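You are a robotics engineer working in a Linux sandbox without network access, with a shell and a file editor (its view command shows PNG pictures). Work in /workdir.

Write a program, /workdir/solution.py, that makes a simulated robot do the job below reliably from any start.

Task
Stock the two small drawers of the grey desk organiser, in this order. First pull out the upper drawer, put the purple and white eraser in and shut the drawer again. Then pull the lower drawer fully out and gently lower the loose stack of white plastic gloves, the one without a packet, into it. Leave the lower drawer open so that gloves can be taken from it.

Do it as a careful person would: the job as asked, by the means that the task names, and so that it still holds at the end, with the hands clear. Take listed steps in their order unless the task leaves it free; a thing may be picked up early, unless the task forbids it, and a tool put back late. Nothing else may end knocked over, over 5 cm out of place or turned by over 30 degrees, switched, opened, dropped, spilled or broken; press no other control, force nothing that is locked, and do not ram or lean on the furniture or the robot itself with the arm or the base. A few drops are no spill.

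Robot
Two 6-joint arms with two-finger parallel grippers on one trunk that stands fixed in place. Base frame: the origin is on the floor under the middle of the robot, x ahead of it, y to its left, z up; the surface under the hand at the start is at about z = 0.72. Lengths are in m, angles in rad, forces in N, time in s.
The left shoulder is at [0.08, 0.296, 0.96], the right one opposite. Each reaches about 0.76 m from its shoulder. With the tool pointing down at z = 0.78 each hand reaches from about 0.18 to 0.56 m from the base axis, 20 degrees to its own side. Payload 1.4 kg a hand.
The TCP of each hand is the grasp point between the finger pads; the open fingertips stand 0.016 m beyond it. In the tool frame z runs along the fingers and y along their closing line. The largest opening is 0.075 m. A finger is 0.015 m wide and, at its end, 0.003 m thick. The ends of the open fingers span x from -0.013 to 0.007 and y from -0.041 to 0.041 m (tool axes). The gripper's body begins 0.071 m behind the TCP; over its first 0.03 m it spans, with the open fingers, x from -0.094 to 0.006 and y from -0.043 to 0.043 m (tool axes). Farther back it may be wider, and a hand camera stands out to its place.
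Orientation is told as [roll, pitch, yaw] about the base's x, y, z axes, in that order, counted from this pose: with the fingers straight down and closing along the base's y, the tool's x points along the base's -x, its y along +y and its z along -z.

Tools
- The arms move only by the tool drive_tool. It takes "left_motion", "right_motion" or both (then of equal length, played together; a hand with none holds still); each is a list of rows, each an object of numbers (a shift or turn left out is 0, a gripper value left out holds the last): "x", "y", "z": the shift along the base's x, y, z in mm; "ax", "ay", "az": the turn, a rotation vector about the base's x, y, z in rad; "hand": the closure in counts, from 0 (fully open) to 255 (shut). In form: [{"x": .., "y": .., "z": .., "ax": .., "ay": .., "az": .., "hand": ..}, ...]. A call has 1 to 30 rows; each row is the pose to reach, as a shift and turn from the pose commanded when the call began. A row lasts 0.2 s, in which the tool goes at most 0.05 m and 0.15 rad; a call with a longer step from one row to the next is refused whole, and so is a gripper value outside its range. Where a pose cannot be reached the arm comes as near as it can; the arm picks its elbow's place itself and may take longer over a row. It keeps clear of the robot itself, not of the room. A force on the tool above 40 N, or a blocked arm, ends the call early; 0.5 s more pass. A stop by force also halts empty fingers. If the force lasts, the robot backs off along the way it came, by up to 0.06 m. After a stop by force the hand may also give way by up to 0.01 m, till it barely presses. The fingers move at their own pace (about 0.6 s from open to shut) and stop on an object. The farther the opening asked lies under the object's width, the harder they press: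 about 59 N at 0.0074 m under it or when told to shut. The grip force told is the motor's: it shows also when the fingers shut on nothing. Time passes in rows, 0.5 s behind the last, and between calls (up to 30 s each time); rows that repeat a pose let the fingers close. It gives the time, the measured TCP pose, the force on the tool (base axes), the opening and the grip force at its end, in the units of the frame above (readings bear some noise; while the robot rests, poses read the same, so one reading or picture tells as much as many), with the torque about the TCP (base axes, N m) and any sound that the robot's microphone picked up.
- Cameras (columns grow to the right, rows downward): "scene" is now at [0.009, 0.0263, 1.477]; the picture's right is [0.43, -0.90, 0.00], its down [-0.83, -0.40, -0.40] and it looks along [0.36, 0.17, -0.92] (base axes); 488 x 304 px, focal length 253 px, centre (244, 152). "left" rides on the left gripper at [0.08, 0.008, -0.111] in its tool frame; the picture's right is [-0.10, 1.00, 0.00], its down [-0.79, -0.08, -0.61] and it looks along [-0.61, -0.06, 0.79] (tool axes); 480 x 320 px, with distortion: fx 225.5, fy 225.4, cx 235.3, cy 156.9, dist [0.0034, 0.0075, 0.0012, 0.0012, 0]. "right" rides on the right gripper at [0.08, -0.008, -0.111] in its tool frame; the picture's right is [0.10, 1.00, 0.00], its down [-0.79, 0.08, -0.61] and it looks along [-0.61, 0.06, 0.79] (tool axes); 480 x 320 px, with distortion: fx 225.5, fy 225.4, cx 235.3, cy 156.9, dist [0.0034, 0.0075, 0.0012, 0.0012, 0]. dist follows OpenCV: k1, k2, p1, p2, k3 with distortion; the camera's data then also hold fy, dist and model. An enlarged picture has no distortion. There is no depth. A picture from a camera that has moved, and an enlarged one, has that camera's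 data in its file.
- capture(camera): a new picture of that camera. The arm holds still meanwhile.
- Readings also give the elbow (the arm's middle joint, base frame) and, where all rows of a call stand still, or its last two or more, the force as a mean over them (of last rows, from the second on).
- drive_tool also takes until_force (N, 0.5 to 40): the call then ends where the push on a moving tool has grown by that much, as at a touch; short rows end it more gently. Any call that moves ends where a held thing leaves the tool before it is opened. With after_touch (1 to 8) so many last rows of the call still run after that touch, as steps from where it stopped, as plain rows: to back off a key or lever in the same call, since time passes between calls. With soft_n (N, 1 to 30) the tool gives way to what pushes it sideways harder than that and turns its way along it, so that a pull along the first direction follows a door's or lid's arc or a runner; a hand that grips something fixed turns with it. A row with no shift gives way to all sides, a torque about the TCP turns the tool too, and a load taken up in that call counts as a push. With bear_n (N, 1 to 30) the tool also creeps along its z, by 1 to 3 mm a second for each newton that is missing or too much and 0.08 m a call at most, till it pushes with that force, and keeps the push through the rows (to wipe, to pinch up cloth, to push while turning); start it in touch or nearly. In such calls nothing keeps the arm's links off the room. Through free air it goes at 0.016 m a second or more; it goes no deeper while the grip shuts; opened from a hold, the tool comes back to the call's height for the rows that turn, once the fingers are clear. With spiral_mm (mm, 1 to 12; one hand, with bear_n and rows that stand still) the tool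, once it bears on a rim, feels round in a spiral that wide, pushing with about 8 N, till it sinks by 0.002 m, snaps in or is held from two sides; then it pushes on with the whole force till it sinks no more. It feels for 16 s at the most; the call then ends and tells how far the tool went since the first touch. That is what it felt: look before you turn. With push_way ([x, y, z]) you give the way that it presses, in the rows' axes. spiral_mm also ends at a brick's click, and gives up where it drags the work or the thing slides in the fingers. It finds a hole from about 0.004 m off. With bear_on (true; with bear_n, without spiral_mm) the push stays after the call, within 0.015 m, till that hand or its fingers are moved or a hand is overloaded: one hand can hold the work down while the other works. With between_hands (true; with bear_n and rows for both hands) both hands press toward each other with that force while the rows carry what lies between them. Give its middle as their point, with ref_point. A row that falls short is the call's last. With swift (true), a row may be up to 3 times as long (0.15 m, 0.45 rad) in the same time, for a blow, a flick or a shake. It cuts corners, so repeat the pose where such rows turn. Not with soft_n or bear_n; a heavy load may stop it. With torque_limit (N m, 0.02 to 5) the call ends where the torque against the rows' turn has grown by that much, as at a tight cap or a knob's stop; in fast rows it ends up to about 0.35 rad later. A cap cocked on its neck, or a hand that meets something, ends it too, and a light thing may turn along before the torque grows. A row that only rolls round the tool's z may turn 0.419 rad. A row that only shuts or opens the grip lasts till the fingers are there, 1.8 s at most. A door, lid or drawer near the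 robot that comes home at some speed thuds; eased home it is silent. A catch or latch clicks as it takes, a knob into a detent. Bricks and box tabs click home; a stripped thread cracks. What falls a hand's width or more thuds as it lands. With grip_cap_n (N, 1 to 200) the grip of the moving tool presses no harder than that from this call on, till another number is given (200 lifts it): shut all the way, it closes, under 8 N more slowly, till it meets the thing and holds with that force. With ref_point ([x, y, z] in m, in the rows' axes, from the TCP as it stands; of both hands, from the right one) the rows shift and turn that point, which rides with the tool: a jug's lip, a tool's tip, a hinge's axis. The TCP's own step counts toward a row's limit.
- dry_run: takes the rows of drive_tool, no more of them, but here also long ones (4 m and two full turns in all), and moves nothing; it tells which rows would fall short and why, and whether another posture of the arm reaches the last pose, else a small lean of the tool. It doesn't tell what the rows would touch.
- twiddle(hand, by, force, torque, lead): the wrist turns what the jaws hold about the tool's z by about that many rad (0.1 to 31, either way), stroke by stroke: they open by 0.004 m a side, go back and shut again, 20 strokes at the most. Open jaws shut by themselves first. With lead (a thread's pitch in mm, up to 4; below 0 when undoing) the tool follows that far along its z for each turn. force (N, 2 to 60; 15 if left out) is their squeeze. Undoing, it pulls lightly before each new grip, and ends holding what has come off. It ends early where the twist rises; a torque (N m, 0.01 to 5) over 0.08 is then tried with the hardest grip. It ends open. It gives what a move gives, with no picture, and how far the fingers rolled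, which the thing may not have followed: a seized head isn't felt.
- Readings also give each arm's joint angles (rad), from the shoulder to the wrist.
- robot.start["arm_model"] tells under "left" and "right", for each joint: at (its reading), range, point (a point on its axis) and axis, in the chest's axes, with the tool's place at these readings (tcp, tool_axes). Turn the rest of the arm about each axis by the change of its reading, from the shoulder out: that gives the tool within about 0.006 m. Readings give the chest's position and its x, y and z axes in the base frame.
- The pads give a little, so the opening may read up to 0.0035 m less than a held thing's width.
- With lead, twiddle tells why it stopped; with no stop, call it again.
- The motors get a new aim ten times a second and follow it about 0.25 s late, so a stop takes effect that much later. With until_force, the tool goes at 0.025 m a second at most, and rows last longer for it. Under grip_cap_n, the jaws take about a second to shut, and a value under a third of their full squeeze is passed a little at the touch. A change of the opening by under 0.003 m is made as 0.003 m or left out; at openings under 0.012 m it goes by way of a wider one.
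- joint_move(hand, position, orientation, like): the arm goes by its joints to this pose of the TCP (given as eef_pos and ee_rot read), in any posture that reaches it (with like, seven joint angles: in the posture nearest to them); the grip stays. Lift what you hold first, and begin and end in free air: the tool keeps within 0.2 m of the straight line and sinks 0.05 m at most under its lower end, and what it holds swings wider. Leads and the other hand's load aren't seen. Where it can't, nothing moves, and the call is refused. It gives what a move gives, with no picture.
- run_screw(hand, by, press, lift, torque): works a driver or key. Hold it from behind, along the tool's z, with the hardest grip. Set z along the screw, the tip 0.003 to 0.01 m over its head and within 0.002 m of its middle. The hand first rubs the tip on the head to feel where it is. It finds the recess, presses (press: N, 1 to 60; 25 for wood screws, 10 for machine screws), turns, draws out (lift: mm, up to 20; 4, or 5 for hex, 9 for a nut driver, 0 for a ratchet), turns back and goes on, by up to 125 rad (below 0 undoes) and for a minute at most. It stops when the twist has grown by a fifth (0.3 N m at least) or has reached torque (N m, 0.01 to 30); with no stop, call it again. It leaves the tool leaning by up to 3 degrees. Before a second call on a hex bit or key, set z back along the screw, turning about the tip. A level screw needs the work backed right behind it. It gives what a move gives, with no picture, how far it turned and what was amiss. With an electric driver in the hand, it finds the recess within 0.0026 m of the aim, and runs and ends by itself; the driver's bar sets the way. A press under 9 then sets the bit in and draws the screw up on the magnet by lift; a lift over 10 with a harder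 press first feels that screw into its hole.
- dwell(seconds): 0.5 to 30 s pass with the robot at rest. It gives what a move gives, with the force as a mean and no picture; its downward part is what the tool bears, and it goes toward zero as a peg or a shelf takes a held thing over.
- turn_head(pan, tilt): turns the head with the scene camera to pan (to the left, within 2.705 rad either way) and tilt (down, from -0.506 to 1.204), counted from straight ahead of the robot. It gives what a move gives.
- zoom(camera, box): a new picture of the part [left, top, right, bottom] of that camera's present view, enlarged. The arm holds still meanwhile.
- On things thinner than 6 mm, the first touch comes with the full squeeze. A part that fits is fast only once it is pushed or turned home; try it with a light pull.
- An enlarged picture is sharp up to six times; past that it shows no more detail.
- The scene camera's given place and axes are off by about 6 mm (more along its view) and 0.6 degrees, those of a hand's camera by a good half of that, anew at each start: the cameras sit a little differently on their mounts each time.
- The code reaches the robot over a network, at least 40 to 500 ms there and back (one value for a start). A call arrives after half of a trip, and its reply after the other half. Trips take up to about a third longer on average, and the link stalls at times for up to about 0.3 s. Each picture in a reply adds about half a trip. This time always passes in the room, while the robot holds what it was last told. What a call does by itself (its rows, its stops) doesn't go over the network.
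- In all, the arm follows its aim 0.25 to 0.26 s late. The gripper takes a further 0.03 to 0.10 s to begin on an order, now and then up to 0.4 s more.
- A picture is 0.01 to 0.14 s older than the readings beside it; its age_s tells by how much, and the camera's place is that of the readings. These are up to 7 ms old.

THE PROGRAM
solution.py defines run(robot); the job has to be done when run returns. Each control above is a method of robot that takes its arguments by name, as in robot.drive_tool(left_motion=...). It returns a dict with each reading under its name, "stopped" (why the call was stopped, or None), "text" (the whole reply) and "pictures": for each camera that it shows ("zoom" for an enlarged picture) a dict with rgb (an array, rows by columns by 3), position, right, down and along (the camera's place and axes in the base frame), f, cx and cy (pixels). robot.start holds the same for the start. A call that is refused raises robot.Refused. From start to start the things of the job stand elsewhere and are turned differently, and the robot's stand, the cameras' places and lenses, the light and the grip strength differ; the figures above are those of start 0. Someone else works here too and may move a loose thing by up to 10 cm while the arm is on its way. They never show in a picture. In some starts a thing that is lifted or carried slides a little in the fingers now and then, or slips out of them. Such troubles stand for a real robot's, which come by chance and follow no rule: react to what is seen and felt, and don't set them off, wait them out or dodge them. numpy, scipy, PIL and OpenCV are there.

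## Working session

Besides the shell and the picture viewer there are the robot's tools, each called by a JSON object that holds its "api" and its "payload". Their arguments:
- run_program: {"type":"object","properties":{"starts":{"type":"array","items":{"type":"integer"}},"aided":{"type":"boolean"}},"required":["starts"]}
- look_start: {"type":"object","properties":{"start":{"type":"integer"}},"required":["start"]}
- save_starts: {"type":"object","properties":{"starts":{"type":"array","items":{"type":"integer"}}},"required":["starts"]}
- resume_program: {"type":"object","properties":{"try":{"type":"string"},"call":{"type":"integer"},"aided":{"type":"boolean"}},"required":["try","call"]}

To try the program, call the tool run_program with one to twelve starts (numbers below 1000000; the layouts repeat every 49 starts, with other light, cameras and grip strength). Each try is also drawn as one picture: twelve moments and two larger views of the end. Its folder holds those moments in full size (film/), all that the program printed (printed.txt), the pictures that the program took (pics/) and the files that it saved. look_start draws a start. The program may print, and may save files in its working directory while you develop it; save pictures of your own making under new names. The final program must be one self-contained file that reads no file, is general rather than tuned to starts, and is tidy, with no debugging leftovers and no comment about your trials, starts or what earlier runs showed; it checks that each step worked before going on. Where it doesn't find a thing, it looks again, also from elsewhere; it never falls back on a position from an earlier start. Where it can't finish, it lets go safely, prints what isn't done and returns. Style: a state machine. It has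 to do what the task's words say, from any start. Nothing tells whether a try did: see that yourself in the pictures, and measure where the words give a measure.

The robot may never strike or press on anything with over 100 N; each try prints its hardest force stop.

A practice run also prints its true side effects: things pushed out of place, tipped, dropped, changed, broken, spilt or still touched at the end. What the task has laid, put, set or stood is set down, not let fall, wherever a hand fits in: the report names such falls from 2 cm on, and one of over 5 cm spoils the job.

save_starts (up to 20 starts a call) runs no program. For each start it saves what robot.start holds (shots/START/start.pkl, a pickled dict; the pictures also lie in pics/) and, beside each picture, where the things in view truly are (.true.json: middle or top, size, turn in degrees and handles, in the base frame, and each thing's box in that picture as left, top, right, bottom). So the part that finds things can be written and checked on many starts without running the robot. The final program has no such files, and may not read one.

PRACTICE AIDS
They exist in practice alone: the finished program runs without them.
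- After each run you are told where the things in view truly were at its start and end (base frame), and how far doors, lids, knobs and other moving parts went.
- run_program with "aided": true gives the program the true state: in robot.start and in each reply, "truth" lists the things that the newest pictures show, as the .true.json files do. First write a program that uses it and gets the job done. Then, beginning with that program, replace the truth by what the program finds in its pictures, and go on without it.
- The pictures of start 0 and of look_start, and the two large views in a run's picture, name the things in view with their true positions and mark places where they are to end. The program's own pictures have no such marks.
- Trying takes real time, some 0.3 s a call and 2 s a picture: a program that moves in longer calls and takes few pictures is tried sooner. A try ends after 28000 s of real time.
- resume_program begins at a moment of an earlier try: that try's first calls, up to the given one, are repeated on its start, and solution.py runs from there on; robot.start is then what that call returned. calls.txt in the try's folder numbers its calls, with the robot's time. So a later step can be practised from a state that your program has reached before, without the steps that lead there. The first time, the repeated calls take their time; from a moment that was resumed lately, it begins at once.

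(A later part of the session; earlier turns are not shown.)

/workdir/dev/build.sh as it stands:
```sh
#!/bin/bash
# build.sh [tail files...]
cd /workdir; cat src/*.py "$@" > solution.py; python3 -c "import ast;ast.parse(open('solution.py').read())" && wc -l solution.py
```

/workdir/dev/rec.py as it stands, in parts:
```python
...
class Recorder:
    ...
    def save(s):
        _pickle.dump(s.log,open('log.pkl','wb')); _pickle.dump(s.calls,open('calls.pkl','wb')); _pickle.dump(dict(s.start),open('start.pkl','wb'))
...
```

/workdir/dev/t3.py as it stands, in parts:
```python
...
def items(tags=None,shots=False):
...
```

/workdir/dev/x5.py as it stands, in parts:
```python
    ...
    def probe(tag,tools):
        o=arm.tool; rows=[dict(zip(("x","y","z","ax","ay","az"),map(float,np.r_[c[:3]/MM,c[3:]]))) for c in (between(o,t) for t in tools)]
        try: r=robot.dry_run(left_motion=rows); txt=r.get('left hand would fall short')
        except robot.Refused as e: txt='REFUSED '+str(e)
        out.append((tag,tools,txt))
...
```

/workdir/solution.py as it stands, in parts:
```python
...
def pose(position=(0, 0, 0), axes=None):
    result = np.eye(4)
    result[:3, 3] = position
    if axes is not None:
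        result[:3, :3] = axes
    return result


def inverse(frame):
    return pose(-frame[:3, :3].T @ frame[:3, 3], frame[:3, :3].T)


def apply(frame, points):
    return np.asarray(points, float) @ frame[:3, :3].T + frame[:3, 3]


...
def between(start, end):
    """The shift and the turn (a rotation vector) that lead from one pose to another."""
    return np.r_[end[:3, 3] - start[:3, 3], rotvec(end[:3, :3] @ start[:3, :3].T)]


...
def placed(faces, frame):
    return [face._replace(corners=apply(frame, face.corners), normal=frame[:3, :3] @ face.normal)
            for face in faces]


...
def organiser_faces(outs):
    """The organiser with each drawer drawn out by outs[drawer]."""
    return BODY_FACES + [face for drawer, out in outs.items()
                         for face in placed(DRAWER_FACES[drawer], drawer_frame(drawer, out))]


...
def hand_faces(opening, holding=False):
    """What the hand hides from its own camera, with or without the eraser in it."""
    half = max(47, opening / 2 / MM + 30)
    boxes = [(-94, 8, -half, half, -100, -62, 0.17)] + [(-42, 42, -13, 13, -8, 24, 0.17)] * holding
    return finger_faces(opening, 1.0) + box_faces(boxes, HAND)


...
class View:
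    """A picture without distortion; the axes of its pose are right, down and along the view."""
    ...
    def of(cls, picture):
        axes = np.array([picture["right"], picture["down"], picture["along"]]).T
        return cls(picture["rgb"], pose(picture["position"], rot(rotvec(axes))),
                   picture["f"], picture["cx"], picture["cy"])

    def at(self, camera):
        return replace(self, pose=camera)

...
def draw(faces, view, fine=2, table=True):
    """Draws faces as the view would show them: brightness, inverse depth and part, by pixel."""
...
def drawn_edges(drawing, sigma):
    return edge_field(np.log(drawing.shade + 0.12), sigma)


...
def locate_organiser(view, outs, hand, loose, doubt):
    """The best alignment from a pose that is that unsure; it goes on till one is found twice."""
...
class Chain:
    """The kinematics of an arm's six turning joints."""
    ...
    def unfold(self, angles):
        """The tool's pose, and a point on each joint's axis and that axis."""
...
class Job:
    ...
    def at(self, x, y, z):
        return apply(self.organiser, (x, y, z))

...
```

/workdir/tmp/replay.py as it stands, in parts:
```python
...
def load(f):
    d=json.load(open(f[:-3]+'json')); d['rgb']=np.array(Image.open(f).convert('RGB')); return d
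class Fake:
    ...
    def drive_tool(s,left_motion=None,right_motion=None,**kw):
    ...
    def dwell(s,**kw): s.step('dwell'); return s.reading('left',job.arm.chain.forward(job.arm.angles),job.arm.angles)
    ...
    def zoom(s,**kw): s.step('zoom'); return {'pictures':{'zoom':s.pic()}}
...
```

View /workdir/tmp/a.png

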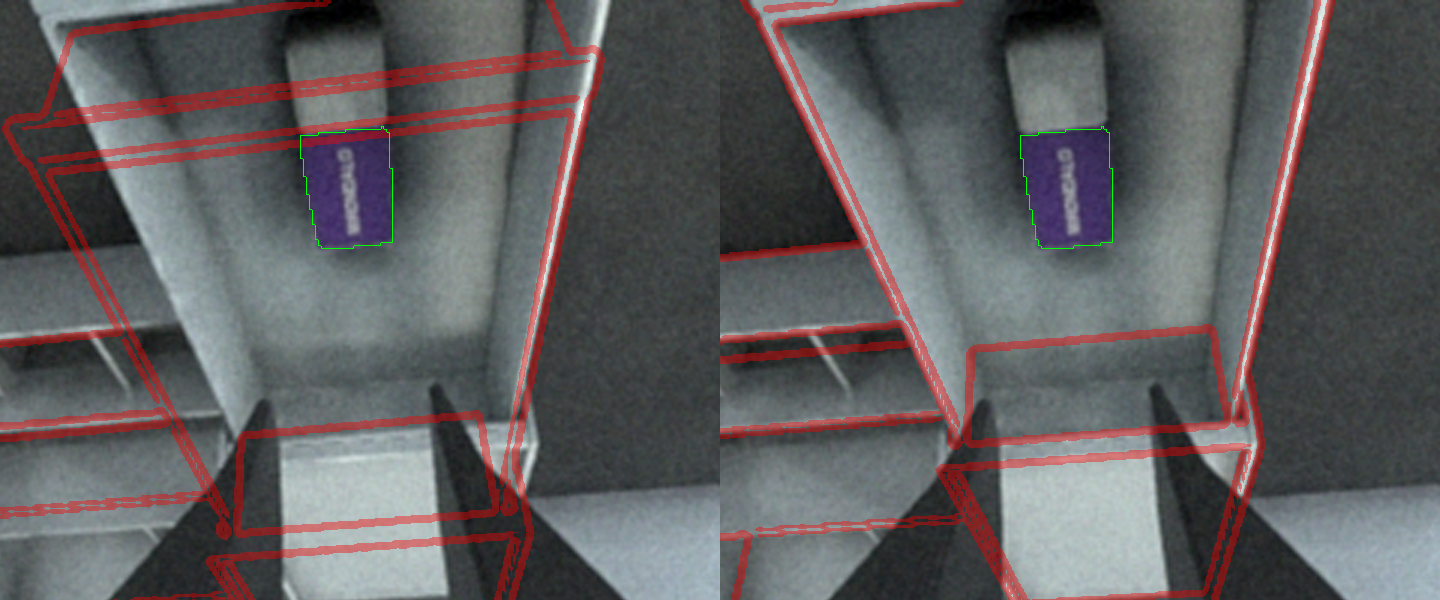

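```bash
cd /workdir; cat runs/028_start6006/pics/073_zoom.json; echo; cat runs/028_start6006/pics/079_zoom.json; echo; cat > tmp/d2.py <<'EOF'
import sys,pickle,numpy as np,cv2
sys.path.insert(0,'/workdir'); sys.dont_write_bytecode=True
import solution as S
from PIL import Image
np.set_printoptions(precision=1, suppress=True, linewidth=200)
view,outs,hand,loose,doubt,f=pickle.load(open('tmp/fit_54.pkl','rb'))
tiles=[]
for v in (view,view.at(f.camera)):
    K=2; im=cv2.resize(np.clip(v.rgb*1.4,0,255).astype(np.uint8),None,fx=K,fy=K,interpolation=cv2.INTER_CUBIC)
    dr=S.draw(S.organiser_faces(outs),v)
    ed=(S.drawn_edges(dr,0.6)**2).sum(2); ed=cv2.resize(ed.astype(np.float32),im.shape[1::-1])
    m=ed>0.7*np.percentile(ed[ed>0],80)
    im[m]=(im[m]*0.6+np.array([100,0,0])).astype(np.uint8)
    tiles.append(im[:250*K,40*K:380*K])
print(f.score, f.camera[:3,3]*1000, f.camera[:3,2]*100)
view,O,outs,hand=pickle.load(open('tmp/er_079.pkl','rb'))
local=view.at(S.inverse(O)@view.pose); print(local.pose[:3,3]*1000,local.pose[:3,2]*100)
f=S.locate_organiser(local,outs,hand,[],0.004); print(f.score, f.camera[:3,3]*1000, f.camera[:3,2]*100)
Image.fromarray(np.hstack(tiles)).save('tmp/a.png')
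EOF
python3 tmp/d2.py
```

```text
{"position": [0.4587, 0.1579, 0.9427], "right": [0.1675, 0.9829, 0.0763], "down": [0.5415, -0.1564, 0.826], "along": [0.8238, -0.097, -0.5585], "f": 226.2, "cx": 236.3, "cy": 157.3, "age_s": 0.026}
{"position": [0.4658, 0.1589, 0.9405], "right": [0.1762, 0.9795, 0.0976], "down": [0.5628, -0.1816, 0.8064], "along": [0.8076, -0.0872, -0.5832], "f": 226.2, "cx": 236.3, "cy": 157.3, "age_s": 0.043}
0.5507605758883993 [-214.8    8.6  214.9] [ 86.1  -6.8 -50.4]
[-208.1    9.9  212.1] [ 84.6  -5.9 -52.9]
0.586519408004878 [-200.5    6.6  223.8] [ 88.1  -7.1 -46.8]
```

View /workdir/tmp/a.png

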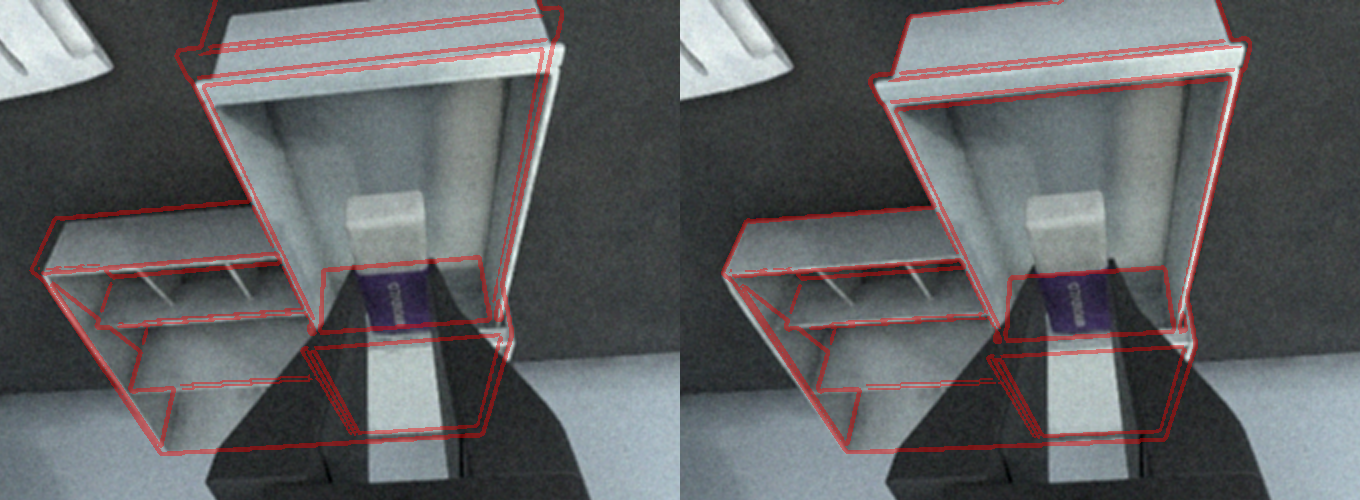

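```bash
cd /workdir; cat > tmp/d3.py <<'EOF'
import sys,pickle,glob,numpy as np
sys.path.insert(0,'/workdir'); sys.dont_write_bytecode=True
import solution as S
np.set_printoptions(precision=1, suppress=True, linewidth=200)
class U(pickle.Unpickler):
    def find_class(s,m,n):
        try: return super().find_class(m,n)
        except Exception: return getattr(S,n)
for d in sorted(glob.glob('runs/02[2359]_start*')):
    try: L=U(open(d+'/log.pkl','rb')).load()
    except Exception as e: print(d,e); continue
    eye=None
    for e in L:
        eye=e.get('eye',eye)
        if 'stow_eraser' in e['tag'] and 'erasers' in e:
            v=S.View.of(e['pic']).at(S.inverse(e['O'])@e['view'])
            hand=S.placed(S.hand_faces(0.034,False),S.inverse(eye))
            f=S.locate_organiser(v,e['outs'],hand,[S.UPPER],0.005)
            a,b=v.pose@S.inverse(eye),f.camera@S.inverse(eye)
            print(d[5:],'fit %.2f'%f.score,'tip',(S.apply(b,S.TIP)-S.apply(a,S.TIP))*1000,'deg',S.between(a,b)[3:]/S.DEG,'out %.0f>%.0f'%(e['outs'][S.UPPER]*1e3,f.outs[S.UPPER]*1e3),[round(x['misfit'],1) for x in e['erasers']],'age',e['pic'].get('age_s'),flush=True)
EOF
timeout 560 python3 tmp/d3.py
```

```text
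022_start57 fit 0.62 tip [ 3.2 -0.1 -0.6] deg [-0.3  0.9 -0.2] out 140>138 [0.3] age 0.024
022_start58 fit 0.55 tip [ 1.7 -1.1 -1.3] deg [0.6 0.2 0.3] out 140>138 [0.4] age 0.015
022_start60 fit 0.55 tip [ 2.1 -2.2 -1.3] deg [0.6 0.5 0.1] out 143>140 [0.3] age 0.036
022_start63 fit 0.59 tip [-0.1 -5.1 -0.7] deg [-0.1  0.3  0.4] out 141>142 [0.2] age 0.11
022_start64 fit 0.51 tip [ 1.7 -1.4 -0.1] deg [0.7 0.1 0.2] out 140>135 [0.4] age 0.032
022_start72 fit 0.55 tip [-0.7 -1.5 -0.9] deg [ 0.1  0.  -0.1] out 130>130 [0.3] age 0.025
022_start73 fit 0.62 tip [-0.4  1.8 -0.1] deg [ 0.2 -0.3  0.2] out 140>140 [0.4] age 0.12
022_start77 fit 0.41 tip [22.5 -4.6  2.5] deg [-0.3  1.  -0.2] out 139>142 [] age 0.049
022_start79 fit 0.61 tip [-1.5 -2.  -0.9] deg [ 0.  -0.1 -0.1] out 142>143 [0.4] age 0.042
022_start80 fit 0.56 tip [ 3.1 -0.8 -0.5] deg [0.5 0.7 0.1] out 141>134 [0.4] age 0.101
022_start81 fit 0.52 tip [ 2.8 -2.2 -1.1] deg [ 0.4  0.8 -0. ] out 141>137 [0.3] age 0.041
022_start82 fit 0.57 tip [-2.8 -2.6 -0.4] deg [-0.4 -0.6 -0.5] out 142>140 [0.3] age 0.051
023_start77 fit 0.50 tip [-3.9  1.1 -1.3] deg [ 0.1 -0.3  0.1] out 140>141 [0.3] age 0.044
023_start80 fit 0.54 tip [ 1.6 -4.9 -0.9] deg [0.5 0.5 0.6] out 143>138 [0.3] age 0.122
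023_start85 fit 0.62 tip [ 0.4 -1.9 -0.6] deg [-0.1  0.2 -0.2] out 140>141 [0.3] age 0.047
023_start86 fit 0.53 tip [-0.8 -1.3 -0.3] deg [ 0.3 -0.3 -0.3] out 140>137 [0.4] age 0.03
023_start87 fit 0.58 tip [ 2.2 -0.7 -1.1] deg [0.6 0.3 0.3] out 141>139 [0.2] age 0.029
023_start88 fit 0.60 tip [ 2.4  0.8 -0.8] deg [0.5 0.4 0.4] out 143>140 [0.4] age 0.073
023_start89 fit 0.61 tip [-2.4  1.4 -1.2] deg [-1.   0.4 -0.2] out 141>142 [0.4] age 0.014
023_start90 fit 0.55 tip [ 3.8 -0.6 -1.1] deg [0.4 0.8 0.1] out 141>137 [0.2] age 0.041
023_start91 fit 0.57 tip [ 2.  -0.2 -1. ] deg [-0.1  0.5 -0.2] out 140>138 [0.3] age 0.096
023_start92 fit 0.53 tip [ 2.6 -1.  -1.2] deg [-0.4  1.  -0.3] out 139>137 [0.3] age 0.13
023_start94 fit 0.58 tip [ 2.1 -1.9  0.6] deg [-0.1  0.3 -0.4] out 142>140 [0.4, 2.7] age 0.036
023_start95 fit 0.58 tip [ 1.6 -2.9 -1.1] deg [-0.3  0.6 -0.1] out 140>138 [0.3] age 0.032
025_start100 fit 0.61 tip [ 0.5 -2.6 -0.4] deg [ 0.6  0.1 -0.2] out 139>138 [0.4] age 0.037
025_start101 fit 0.60 tip [-0.8  1.  -1.1] deg [ 0.  -0.1 -0.3] out 141>140 [0.3] age 0.091
025_start102 fit 0.60 tip [-2.1  0.6 -0.4] deg [-0.9 -0.1 -0.3] out 142>143 [0.3] age 0.108
025_start103 fit 0.58 tip [ 2.  -1.8 -1.1] deg [-0.3  0.8 -0.3] out 141>139 [0.3] age 0.027
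025_start104 fit 0.62 tip [ 4.1 -2.2 -0.8] deg [ 0.6  1.  -0. ] out 141>138 [0.3] age 0.052
025_start105 fit 0.54 tip [ 2.3  0.8 -1.1] deg [-0.3  0.8 -0. ] out 140>138 [0.3, 2.9] age 0.128
025_start107 fit 0.59 tip [ 2.8 -0.4 -0.8] deg [-0.4  1.  -0.2] out 142>138 [0.5] age 0.074
025_start126 fit 0.54 tip [-2.3 -0.  -2.9] deg [0.5 0.4 0.1] out 139>136 [0.2] age 0.035
025_start96 fit 0.56 tip [ 1.  -3.4 -1.2] deg [-0.2  0.6  0.2] out 139>137 [0.4] age 0.034
025_start97 fit 0.57 tip [ 2.4 -2.4 -1.3] deg [-0.5  1.  -0.4] out 141>138 [0.6] age 0.054
025_start98 fit 0.57 tip [ 2.6  0.2 -1.1] deg [-0.4  1.  -0.1] out 141>139 [0.3] age 0.05
025_start99 fit 0.61 tip [ 0.2 -0.1 -1. ] deg [-0.1  0.1 -0. ] out 140>142 [0.3] age 0.036
029_start6006 fit 0.54 tip [ 4.3 -1.5  3.5] deg [ 0.1 -0.5  0. ] out 140>137 [0.6, 2.6] age 0.041
```

```bash
cd /workdir; cat > tmp/d4.py <<'EOF'
import sys,pickle,numpy as np
np.set_printoptions(precision=3, suppress=True, linewidth=220)
C=pickle.load(open(sys.argv[1]+'/calls.pkl','rb'))
for i,(n,kw,r) in enumerate(C,1):
    if int(sys.argv[2])<=i<=int(sys.argv[3]):
        rows=kw.get('left_motion')
        print(i,n,r.get('time'),len(rows) if rows else '', np.array(r.get('left_eef_pos',[])),np.array(r.get('left_ee_rot',[])),'F',r.get('left_wrist_force'),'q',r.get('left_joint angles'),{k:v for k,v in r.items() if 'heard' in k})
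        if rows and len(sys.argv)>4:
            for w in rows: print('      ',np.array([w[k] for k in ('x','y','z','ax','ay','az')]),w.get('hand',''))
EOF
python3 tmp/d4.py runs/029_start6006 55 66 rows; ls runs/029_start6006/pics | grep png | tr '\n' ' '
```

```text
55 drive_tool 123.4 30 [0.58  0.142 0.879] [ 0.038 -0.366 -0.087] F [-4.4, 2.0, -0.5] q [0.314, 1.068, 0.0, 0.613, 1.11, 1.689, 0.213] {}
       [ 1.011  0.011 18.422  0.    -0.003  0.   ] 
       [ 0.714  0.011 36.141  0.    -0.003  0.   ] 
       [ 0.41   0.01  53.855  0.    -0.003  0.   ] 
       [ 0.101  0.01  71.565  0.    -0.003  0.   ] 
       [-0.215  0.009 89.269  0.    -0.003  0.   ] 
       [ -0.535   0.008 106.966   0.     -0.003   0.   ] 
       [ -0.73    0.009 117.581   0.     -0.003   0.   ] 
       [ -0.827   0.01  122.887   0.     -0.003   0.   ] 
       [ -0.86    0.01  124.656   0.     -0.003   0.   ] 
       [  4.527  -9.471 117.197   0.011   0.018  -0.002] 
       [ 11.517 -19.136 117.175   0.012   0.018  -0.005] 
       [ 18.512 -28.814 117.152   0.013   0.019  -0.008] 
       [ 25.51  -38.504 117.127   0.014   0.02   -0.011] 
       [ 32.511 -48.207 117.101   0.015   0.02   -0.014] 
       [ 39.513 -57.921 117.074   0.016   0.021  -0.017] 
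       [ 46.515 -67.646 117.045   0.017   0.021  -0.02 ] 
       [ 53.517 -77.382 117.015   0.017   0.022  -0.023] 
       [ 60.517 -87.127 116.982   0.018   0.023  -0.026] 
       [ 67.515 -96.882 116.948   0.018   0.023  -0.029] 
       [  74.51  -106.644  116.911    0.019    0.024   -0.032] 
       [  81.499 -116.414  116.872    0.019    0.024   -0.035] 
       [  88.481 -126.19   116.83     0.02     0.025   -0.038] 
       [  95.454 -135.971  116.784    0.02     0.025   -0.041] 
       [ 102.412 -145.754  116.733    0.02     0.026   -0.044] 
       [ 109.347 -155.536  116.673    0.021    0.027   -0.047] 
       [ 113.487 -161.4    116.63     0.021    0.027   -0.049] 
       [ 115.545 -164.329  116.605    0.021    0.027   -0.05 ] 
       [ 116.228 -165.305  116.596    0.021    0.027   -0.05 ] 
       [ 118.16  -165.938  116.212    0.016    0.009   -0.05 ] 
       [ 118.17  -165.941  112.036    0.016    0.009   -0.05 ] 
56 drive_tool 124.7 2 [0.574 0.145 0.862] [ 0.049 -0.321 -0.089] F [6.2, -1.4, -2.0] q [0.312, 1.1, 0.0, 0.613, 1.124, 1.689, 0.213] {}
       [ -6.257   3.815 -13.435   0.003   0.043  -0.002] 
       [ -2.647   2.66  -11.66   -0.002   0.026  -0.002] 
57 zoom None  [] [] F None q None {}
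58 drive_tool 128.1 6 [0.577 0.144 0.816] [ 0.063 -0.318 -0.099] F [-1.5, 1.5, -0.2] q [0.316, 1.133, 0.0, 0.731, 0.979, 1.698, 0.206] {}
       [ -2.105   0.362 -21.215   0.023   0.018  -0.007] 
       [ -0.513   0.001 -32.19    0.026   0.015  -0.008] 
       [  1.36   -0.451 -41.891   0.028   0.009  -0.009] 
       [  2.486  -0.724 -47.709   0.029   0.006  -0.009] 
       [  3.05   -0.86  -50.618   0.03    0.005  -0.009] 
       [  3.239  -0.906 -51.588   0.03    0.004  -0.009] 
59 drive_tool 130.2 7 [0.58  0.146 0.798] [ 0.071 -0.309 -0.098] F [-6.5, 1.1, 0.8] q [0.312, 1.175, 0.0, 0.723, 0.956, 1.705, 0.206] {}
       [-1.027  1.87  -7.236  0.003  0.009  0.   ] 
       [ -0.88    3.266 -11.791   0.003   0.013   0.002] 
       [  0.008   4.172 -15.445   0.002   0.013   0.004] 
       [  0.763   4.002 -18.915   0.001   0.013   0.003] 
       [  1.541   3.796 -20.645   0.      0.011   0.003] 
       [  2.022   3.663 -21.41   -0.      0.01    0.003] 
       [  2.196   3.615 -21.652  -0.      0.01    0.003] 
60 drive_tool 131.5 2 [0.581 0.146 0.797] [ 0.07  -0.317 -0.103] F [-2.2, -0.3, 0.9] q [0.312, 1.171, 0.0, 0.731, 0.942, 1.705, 0.201] {}
       [0. 0. 0. 0. 0. 0.] 141
       [0. 0. 0. 0. 0. 0.] 
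61 drive_tool 133.6 7 [0.585 0.146 0.882] [ 0.061 -0.363 -0.098] F [3.4, -1.9, 1.7] q [0.311, 1.14, 0.0, 0.464, 1.196, 1.705, 0.199] {}
       [ 2.267 -0.709 25.811 -0.004 -0.014  0.   ] 
       [ 1.934 -0.591 40.807 -0.004 -0.014  0.   ] 
       [-0.609  0.231 45.34   0.002  0.005  0.   ] 
       [-0.949  0.329 60.187 -0.     0.002 -0.   ] 
       [ 0.229  0.08  79.307 -0.009 -0.023 -0.001] 
       [-0.134  0.335 83.63  -0.01  -0.027 -0.001] 
       [-0.256  0.422 85.068 -0.011 -0.028 -0.001] 
62 zoom None  [] [] F None q None {}
63 drive_tool 140.7 30 [0.484 0.146 0.86 ] [ 0.979 -0.056 -1.463] F [2.9, -0.5, -0.9] q [0.62, 0.463, 0.0, 2.217, -0.393, 2.129, -1.073] {}
       [-0.415  0.159  0.986 -0.003 -0.005 -0.001] 255
       [-1.28   0.454  1.425 -0.002 -0.002 -0.001] 
       [-1.568  0.552  1.573 -0.001 -0.001 -0.001] 
       [-4.202 -1.595  1.699  0.032 -0.029 -0.053] 
       [-7.858 -1.541  1.271  0.057 -0.051 -0.102] 
       [-11.476  -1.504   0.85    0.083  -0.072  -0.151] 
       [-15.073  -1.48    0.431   0.109  -0.093  -0.198] 
       [-18.655  -1.465   0.011   0.136  -0.114  -0.245] 
       [-22.226  -1.459  -0.411   0.163  -0.134  -0.292] 
       [-25.787  -1.46   -0.836   0.191  -0.154  -0.337] 
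       [-29.342  -1.469  -1.265   0.22   -0.174  -0.382] 
       [-32.89   -1.485  -1.697   0.25   -0.194  -0.426] 
       [-36.432  -1.507  -2.132   0.28   -0.214  -0.469] 
       [-39.968  -1.535  -2.571   0.31   -0.233  -0.512] 
       [-43.499  -1.57   -3.013   0.341  -0.252  -0.554] 
       [-47.025  -1.61   -3.459   0.373  -0.271  -0.595] 
       [-50.545  -1.657  -3.907   0.405  -0.289  -0.635] 
       [-54.061  -1.709  -4.357   0.438  -0.307  -0.674] 
       [-57.572  -1.767  -4.81    0.472  -0.324  -0.712] 
       [-61.078  -1.83   -5.264   0.506  -0.341  -0.75 ] 
       [-64.579  -1.898  -5.72    0.54   -0.358  -0.786] 
       [-68.076  -1.972  -6.177   0.576  -0.374  -0.822] 
       [-71.568  -2.051  -6.635   0.611  -0.39   -0.857] 
       [-75.055  -2.135  -7.092   0.647  -0.405  -0.891] 
       [-78.537  -2.224  -7.549   0.684  -0.42   -0.924] 
       [-82.015  -2.318  -8.005   0.721  -0.434  -0.956] 
       [-85.487  -2.417  -8.46    0.758  -0.447  -0.987] 
       [-88.955  -2.52   -8.913   0.796  -0.46   -1.018] 
       [-92.418  -2.627  -9.363   0.834  -0.473  -1.047] 
       [-95.877  -2.739  -9.811   0.873  -0.484  -1.075] 
64 drive_tool 143.9 13 [0.472 0.142 0.802] [ 1.092  0.107 -1.606] F [-2.8, 1.3, 4.4] q [0.66, 0.737, 0.0, 2.347, -0.929, 2.164, -1.337] {}
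       [ 1.905 -0.595  9.019  0.013 -0.016 -0.053] 255
       [-3.953 -1.482  3.028  0.064 -0.026 -0.077] 
       [-7.731 -1.343  0.802  0.103 -0.042 -0.102] 
       [-11.165  -1.452   0.45    0.14   -0.061  -0.125] 
       [-13.223  -1.519   0.24    0.162  -0.072  -0.139] 
       [-14.252  -1.553   0.137   0.173  -0.077  -0.145] 
       [-14.594  -1.565   0.102   0.177  -0.079  -0.148] 
       [-14.665  -1.514 -16.75    0.177  -0.079  -0.148] 
       [-13.697  -2.26  -32.655   0.175  -0.082  -0.147] 
       [-10.589  -4.647 -46.839   0.169  -0.092  -0.146] 
       [-10.572  -4.663 -57.085   0.169  -0.092  -0.146] 
       [-10.564  -4.67  -62.208   0.168  -0.092  -0.146] 
       [-10.561  -4.673 -63.915   0.168  -0.092  -0.146] 
65 zoom None  [] [] F None q None {}
66 drive_tool 147.7 4 [0.479 0.141 0.795] [ 1.065  0.106 -1.609] F [-1.6, 0.7, 1.9] q [0.646, 0.752, 0.0, 2.307, -0.878, 2.143, -1.33] {}
       [ 3.919 -0.01  -4.435 -0.006  0.018  0.004] 
       [ 5.873  0.319 -6.947 -0.007  0.029  0.004] 
       [ 7.088  0.304 -7.457 -0.008  0.032  0.005] 
       [ 7.493  0.298 -7.626 -0.009  0.034  0.005] 
000_left.png 000_right.png 000_scene.png 005_scene.png 006_zoom.png 007_zoom.png 010_zoom.png 011_zoom.png 015_zoom.png 017_zoom.png 036_scene.png 037_zoom.png 038_zoom.png 042_zoom.png 045_zoom.png 050_zoom.png 052_zoom.png 055_zoom.png 058_zoom.png 062_zoom.png 064_zoom.png 074_zoom.png 080_zoom.png 084_zoom.png 086_zoom.png 091_zoom.png 095_zoom.png 098_zoom.png 101_zoom.png 105_zoom.png 108_zoom.png 110_zoom.png 113_zoom.png 118_zoom.png 121_zoom.png 123_zoom.png 136_zoom.png 
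```

```bash
cd /workdir; python3 -c "
from PIL import Image, ImageDraw
import numpy as np
L=[('029','058'),('029','074'),('029','080'),('029','084'),('028','059'),('028','073'),('028','079'),('028','091')]
ims=[]
for r,n in L:
    i=Image.open(f'runs/{r}_start6006/pics/{n}_zoom.png').convert('RGB'); i=Image.fromarray(np.clip(np.array(i)*1.4,0,255).astype('uint8')).resize((480,320)); ImageDraw.Draw(i).text((5,5),r+' '+n,fill='yellow'); ims.append(i)
o=Image.new('RGB',(1920,640))
for k,i in enumerate(ims): o.paste(i,((k%4)*480,(k//4)*320))
o.save('tmp/a.png')
"; sed -n '/^class Planner/,$p' src/f_plan.py
```

```text
class Planner:
    """Finds poses that the arm reaches and that keep the hand off the organiser."""

    def __init__(self, arm, organiser, outs):
        self.arm, self.organiser, self.outs = arm, organiser, outs
        walls = [np.array(box[:6]) + np.repeat(drawer_frame(drawer, out)[:3, 3] / MM, 2)
                 for drawer, out in outs.items() for box in DRAWER_BOXES[:-1]]
        boxes = np.array(SOLID_BOXES + walls) * MM
        self.low, self.high = boxes[:, 0::2], boxes[:, 1::2]

    def gap(self, points):
        points = apply(inverse(self.organiser), points)[:, None]
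        beyond = np.maximum(np.maximum(self.low - points, points - self.high), 0)
        return float(np.sqrt((beyond ** 2).sum(-1).min()))

    def clear(self, tools, opening, margin):
        return all(self.gap(apply(tool, hand_points(round(opening, 3)))) > margin for tool in tools)

    def allows(self, tools, opening, margin):
        """Whether the hand can come down to each of these poses from above, with that much to spare."""
        points, first = hand_points(0.0), tools[0]
        if apply(first, points[points[:, 2] < -60 * MM])[:, 2].min() < TABLE_Z + 18 * MM:
            return False
        way = [shifted(tool, Z * height * MM) for height in range(0, 81, 20) for tool in tools]
        farther = shifted(first, rot(Z * self.arm.bearing(first[:3, 3])) @ (margin, 0, 50 * MM))
        return (self.clear(way[:1], opening, margin) and self.arm.reaches(*tools, farther)
                and self.clear(way[1:], opening, margin))

    def grasp(self, eraser, margin, limit=np.inf):
        """The plainest way to take the eraser across its width, or None."""
        yaw = self.arm.bearing(eraser.pose[:3, 3])
        yaw += (heading(eraser.pose) - yaw + np.pi / 2) % np.pi - np.pi / 2
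        for flip, tilt, lean, skew, offset in cheapest_first([
                {0: 0, 180: 1}, {22: 0, 12: 2, 30: 4, 0: 6, 38: 12, -12: 14},
                {0: 0, 8: 5, -8: 5}, {0: 0, 20: 17, -20: 17}, {0: 0, 14: 9, -14: 9}], limit):
            opening = ERASER_WIDTH + (16 if lean else 22) * MM + abs(skew) * 0.4 * MM
            along = rot(Z * (yaw + flip * DEG)) @ X
            axes = from_above(yaw + (flip + skew) * DEG, tilt * DEG, lean * DEG)
            tool = standing(eraser.pose[:3, 3] + along * offset * MM, axes, opening)
            if self.allows([tool, lookout(tool)], opening, margin):
                return Grasp(tool, opening, tilt * DEG, offset * MM)
        return None

    def touch(self, eraser, drag, margin):
        """The plainest pose that sets the shut fingertips on the eraser, to drag it so far, or None."""
        yaw = self.arm.bearing(eraser.pose[:3, 3])
        behind = drag / norm(drag) * -8 * MM      # so that it doesn't roll over
        for tilt, roll, turn, offset in cheapest_first([
                {22: 0, 34: 2, 8: 3, 45: 5, -8: 8, 55: 9, 64: 15, -24: 15},
                {0: 0, -45: 3, 45: 3, -90: 5, 90: 5}, {0: 0, -15: 3, 15: 3, -30: 8, 30: 8},
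                {0: 0, 18: 6, -18: 6}]):
            axes = from_above(yaw + turn * DEG, tilt * DEG) @ rot(Z * roll * DEG)
            tool = standing(apply(eraser.pose, (offset * MM, 0, eraser.height)) + behind, axes, 0.0)
            if self.allows([tool, lookout(tool), shifted(tool, drag / 2), shifted(tool, drag)], 0.0, margin):
                return Grasp(tool, 0.0, tilt * DEG, offset * MM)
        return None

    def set_down(self, eraser, grasp, spots, margin):
        """The tool's pose that rests the held eraser on one of the spots, the first if it can."""
        held = inverse(standing(X * grasp.offset, from_above(tilt=grasp.tilt), eraser.width))
        corners = apply(held, list(product((-ERASER_LENGTH / 2, 0, ERASER_LENGTH / 2),
                                           (-eraser.width / 2, eraser.width / 2), (0, eraser.height))))
        opening = eraser.width + 12 * MM
        for spot, turn, more in cheapest_first([
                {index: index for index in range(len(spots))}, {0: 0, -15: 3, 15: 4},
                {0: 0, 8: 5, -8: 5, 16: 12, -16: 12, 24: 20}]):
            axes = from_above(heading(self.organiser) + turn * DEG, grasp.tilt + more * DEG)
            tool = pose(spots[spot] - axes @ corners.mean(0), axes)
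            foot = min(apply(tool, corners)[:, 2].min(), lowest(tool, opening))
            tool = shifted(tool, Z * (spots[spot][2] - foot))
            if self.gap(apply(tool, corners)) > margin and self.allows([tool], opening, margin):
                return tool
        return None

    def pinch(self, point, yaw, openings, margin):
        """The plainest way to gather cloth at or near the point, or None."""
        ways = flat_pose(*point, self.arm.bearing(point))
        for tilt, turn, opening, x, y in cheapest_first([
                {22: 0, 12: 2, 28: 2, 34: 6, 40: 14}, {0: 0, -15: 4, 15: 5, -30: 12, 30: 13},
                {opening: 10 * index for index, opening in enumerate(openings)},
                {0: 0, -15: 11, 15: 11, -30: 24, -45: 40}, {0: 0, -15: 9, 15: 9, -35: 28, 35: 28}]):
            axes = from_above(yaw + turn * DEG, tilt * DEG)
            tool = standing(apply(ways, (x * MM, y * MM, 0)), axes, opening)
            if self.allows([tool, lookout(tool)], opening, margin):
                return Grasp(tool, opening, tilt * DEG, np.hypot(x, y) * MM)
        return None
```

View /workdir/tmp/a.png

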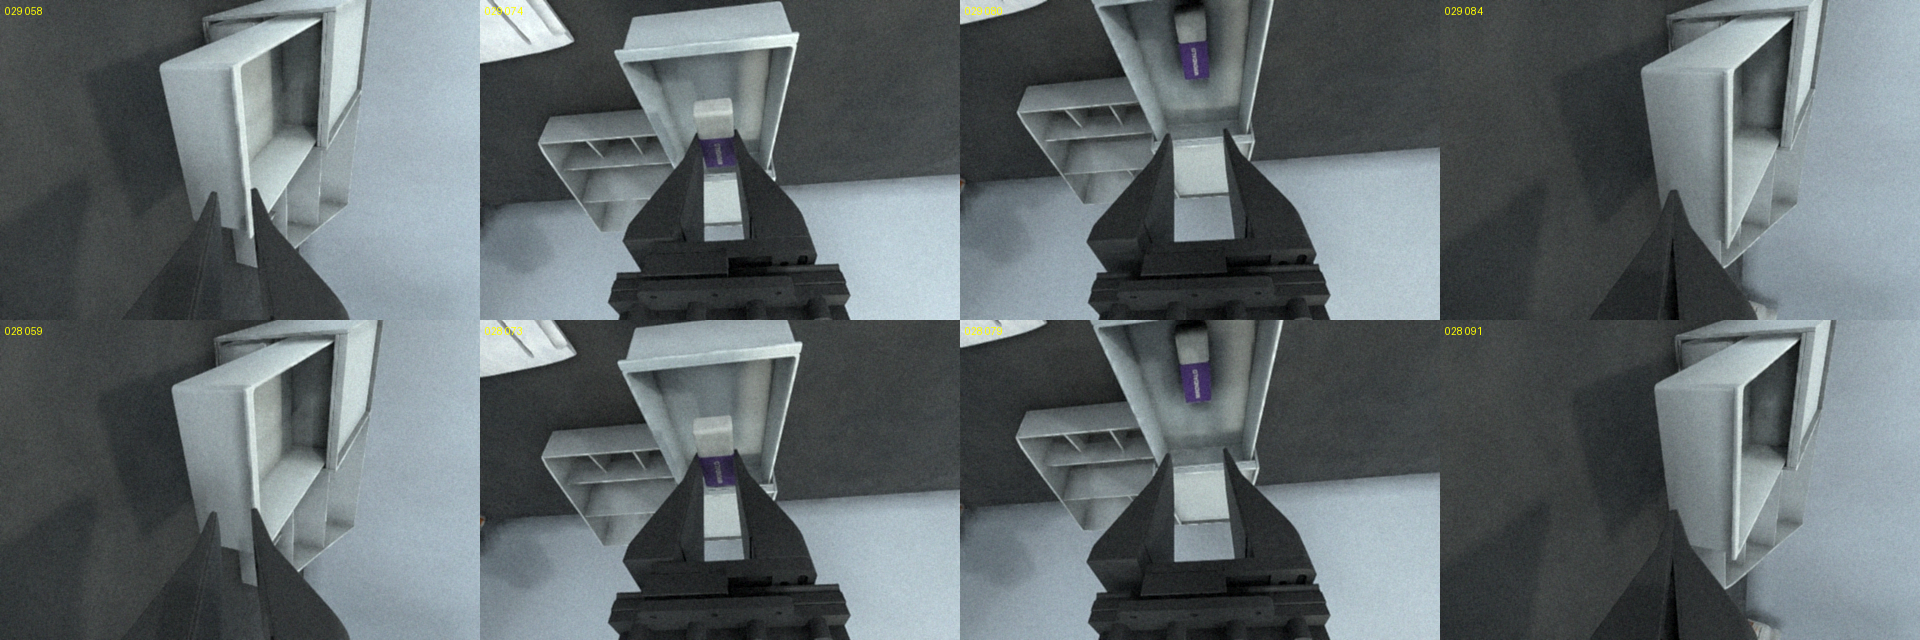

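```bash
cd /workdir; cat runs/029_start6006/pics/080_zoom.json; echo; python3 - <<'EOF'
import pickle,sys,numpy as np
sys.path.insert(0,'/workdir'); sys.dont_write_bytecode=True
import solution as S
st=pickle.load(open('runs/029_start6006/start.pkl','rb'))
ch=S.Chain(st['arm_model']['left'],S.pose(st['chest position']))
print(st['arm_model']['left']['range'])
for e in (0,0.1,0.2,0.25,0.3,0.35,0.4,0.45,0.5,0.55,0.6,0.7,0.8):
    p=ch.unfold(np.array([0,1.1,e,1.1,1.57,0]))[1]; d=p[3]-p[1]; print(e,round(np.hypot(d[0],d[2])*1000,1),end='; ')
C=pickle.load(open('runs/029_start6006/calls.pkl','rb'))
open('tmp/probe.py','w').write('''
CALLS=%r
def run(robot):
    import numpy as np
    def see():
        r=robot.zoom(camera="scene",box=[220,70,330,150])
    see()
    for kw in CALLS:
        r=robot.drive_tool(**kw); print(r["time"],r["left_eef_pos"],r["left_ee_rot"],r["left_joint angles"],r["left_wrist_force"]); see()
    robot.drive_tool(left_motion=[dict(x=-10*k,y=20*k,z=10*k) for k in range(1,9)]); see()
'''%[C[62][1],C[63][1]])
EOF
cp tmp/probe.py solution.py
```

```text
{"position": [0.4704, 0.158, 0.9582], "right": [0.1673, 0.9817, 0.0916], "down": [0.5049, -0.1651, 0.8473], "along": [0.8468, -0.0955, -0.5232], "f": 226.2, "cx": 236.3, "cy": 157.3, "age_s": 0.041}
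[[-2.58309, 3.01942], [-1.53589, 2.05949], [0.0, 0.0], [0.03491, 3.05433], [-1.53589, 1.53589], [0.03491, 3.10669], [-2.05949, 2.05949]]
0 512.4; 0.1 514.9; 0.2 516.1; 0.25 516.2; 0.3 515.9; 0.35 515.4; 0.4 514.5; 0.45 513.3; 0.5 511.8; 0.55 510.0; 0.6 507.9; 0.7 502.6; 0.8 496.1; 
```

{"api": "resume_program", "payload": {"try": "029_start6006", "call": 62}}

```text
start 6006: the program ran to its end; ended at 147 s after 7 calls; force stops 0; side effects: none; picture: runs/030_start6006/film.png
truly, at the start (base frame, m): upper organiser drawer middle [0.745, 0.138, 0.789], slid to 0.0 (shut 0.0, open 0.145); eraser middle [0.473, 0.118, 0.726], turned 72.0 degrees; lower organiser drawer middle [0.745, 0.138, 0.739], slid to 0.0 (shut 0.0, open 0.145); loose stack of plastic gloves middle [0.503, -0.071, 0.723], its own corners [[0.436, -0.128, 0.722], [0.568, -0.131, 0.723], [0.559, 0.009, 0.723], [0.428, -0.011, 0.722]], 100% lying open
truly, at the end (base frame, m): upper organiser drawer middle [0.595, 0.141, 0.789], slid to 0.145 (shut 0.0, open 0.145); eraser middle [0.566, 0.142, 0.786], turned -180.0 degrees; upper drawer top [0.596, 0.141, 0.778], turned -90.0 degrees; lower organiser drawer middle [0.739, 0.141, 0.739], slid to 0.0004 (shut 0.0, open 0.145); loose stack of plastic gloves middle [0.503, -0.071, 0.723], its own corners [[0.436, -0.128, 0.722], [0.568, -0.131, 0.723], [0.559, 0.009, 0.723], [0.428, -0.011, 0.722]], 100% lying open; packet of large gloves middle [0.611, 0.542, 0.723], its own corners [[0.498, 0.449, 0.721], [0.613, 0.455, 0.72], [0.613, 0.63, 0.72], [0.499, 0.634, 0.726]], 75% lying open
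truly, parts that move: upper organiser drawer slides from 0 (shut) to 145 (open) mm: 0 at the start, 0 to 145 on the way, 145 at the end; lower organiser drawer slides from 0 (shut) to 145 (open) mm: 0 at the start, 0 to 0.4 on the way, 0.4 at the end
140.7 [0.4835, 0.1461, 0.86] [0.979, -0.056, -1.463] [0.62, 0.463, 0.0, 2.217, -0.393, 2.129, -1.073] [1.9, -1.8, -1.2]
144.2 [0.4716, 0.1417, 0.8017] [1.084, 0.108, -1.609] [0.663, 0.731, 0.0, 2.347, -0.915, 2.162, -1.332] [-1.5, 1.3, 2.8]
```

```bash
cd /workdir; dev/build.sh; ls runs/030_start6006/pics runs/030_start6006/film; python3 -c "
from PIL import Image, ImageDraw
import numpy as np,glob
fs=sorted(glob.glob('runs/030_start6006/pics/*zoom.png'))[-4:]
o=Image.new('RGB',(1400,1020))
for k,f in enumerate(fs):
    i=Image.open(f).convert('RGB'); i=Image.fromarray(np.clip(np.array(i)*1.4,0,255).astype('uint8')).resize((700,510)); ImageDraw.Draw(i).text((5,5),f[-12:],fill='yellow'); o.paste(i,((k%2)*700,(k//2)*510))
o.save('tmp/a.png')
"
```

```text
1642 solution.py
runs/030_start6006/film:
00_0s.png
01_16s.png
02_31s.png
03_38s.png
04_50s.png
05_61s.png
06_76s.png
07_91s.png
08_110s.png
09_117s.png
10_130s.png
11_147s.png

runs/030_start6006/pics:
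081_zoom.json
081_zoom.png
082_zoom.json
082_zoom.png
085_zoom.json
085_zoom.png
087_zoom.json
087_zoom.png
089_zoom.json
089_zoom.png
```

View /workdir/tmp/a.png

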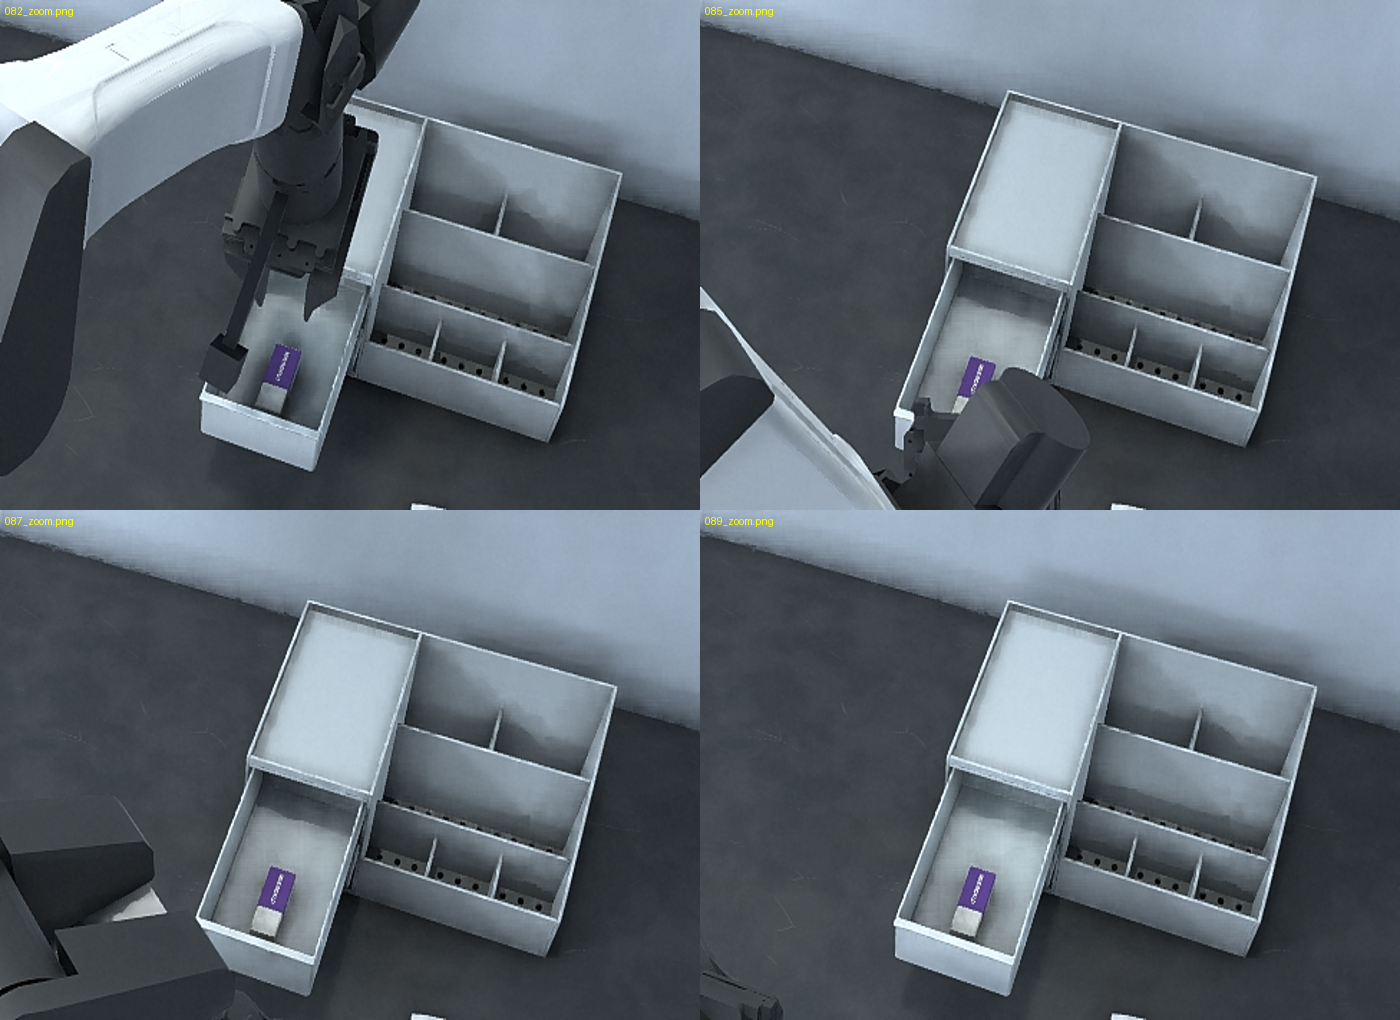

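```bash
cd /workdir; python3 - <<'EOF'
import pickle
C=pickle.load(open('runs/029_start6006/calls.pkl','rb'))
open('solution.py','w').write('''
ROWS=%r
def run(robot):
    import numpy as np
    from scipy.spatial.transform import Rotation as R
    np.set_printoptions(precision=3,suppress=True,linewidth=200)
    print(robot.dry_run(left_motion=ROWS)["text"][:900])
    def show(t,r): print(t,r["time"],r["left_eef_pos"],r["left_ee_rot"],r["left_joint angles"],r["left_wrist_force"],r["stopped"])
    for k in range(4): show("dwell",robot.dwell(seconds=0.5))
    P=np.array([[0,0,0]]+[[w[k] for k in "xyz"] for w in ROWS]); Q=R.from_rotvec([[0,0,0]]+[[w[k] for k in ("ax","ay","az")] for w in ROWS])
    cuts=[0,1,2,3,4,5,6,8,10,13,16,20,25,30]
    for a,b in zip(cuts,cuts[1:]):
        rows=[dict(zip(("x","y","z","ax","ay","az"),map(float,np.r_[P[i]-P[a],(Q[i]*Q[a].inv()).as_rotvec()]))) for i in range(a+1,b+1)]
        if a==0: rows[0]["hand"]=255
        show(b,robot.drive_tool(left_motion=rows))
'''%C[62][1]['left_motion'])
EOF
```

```text
(no output)
```

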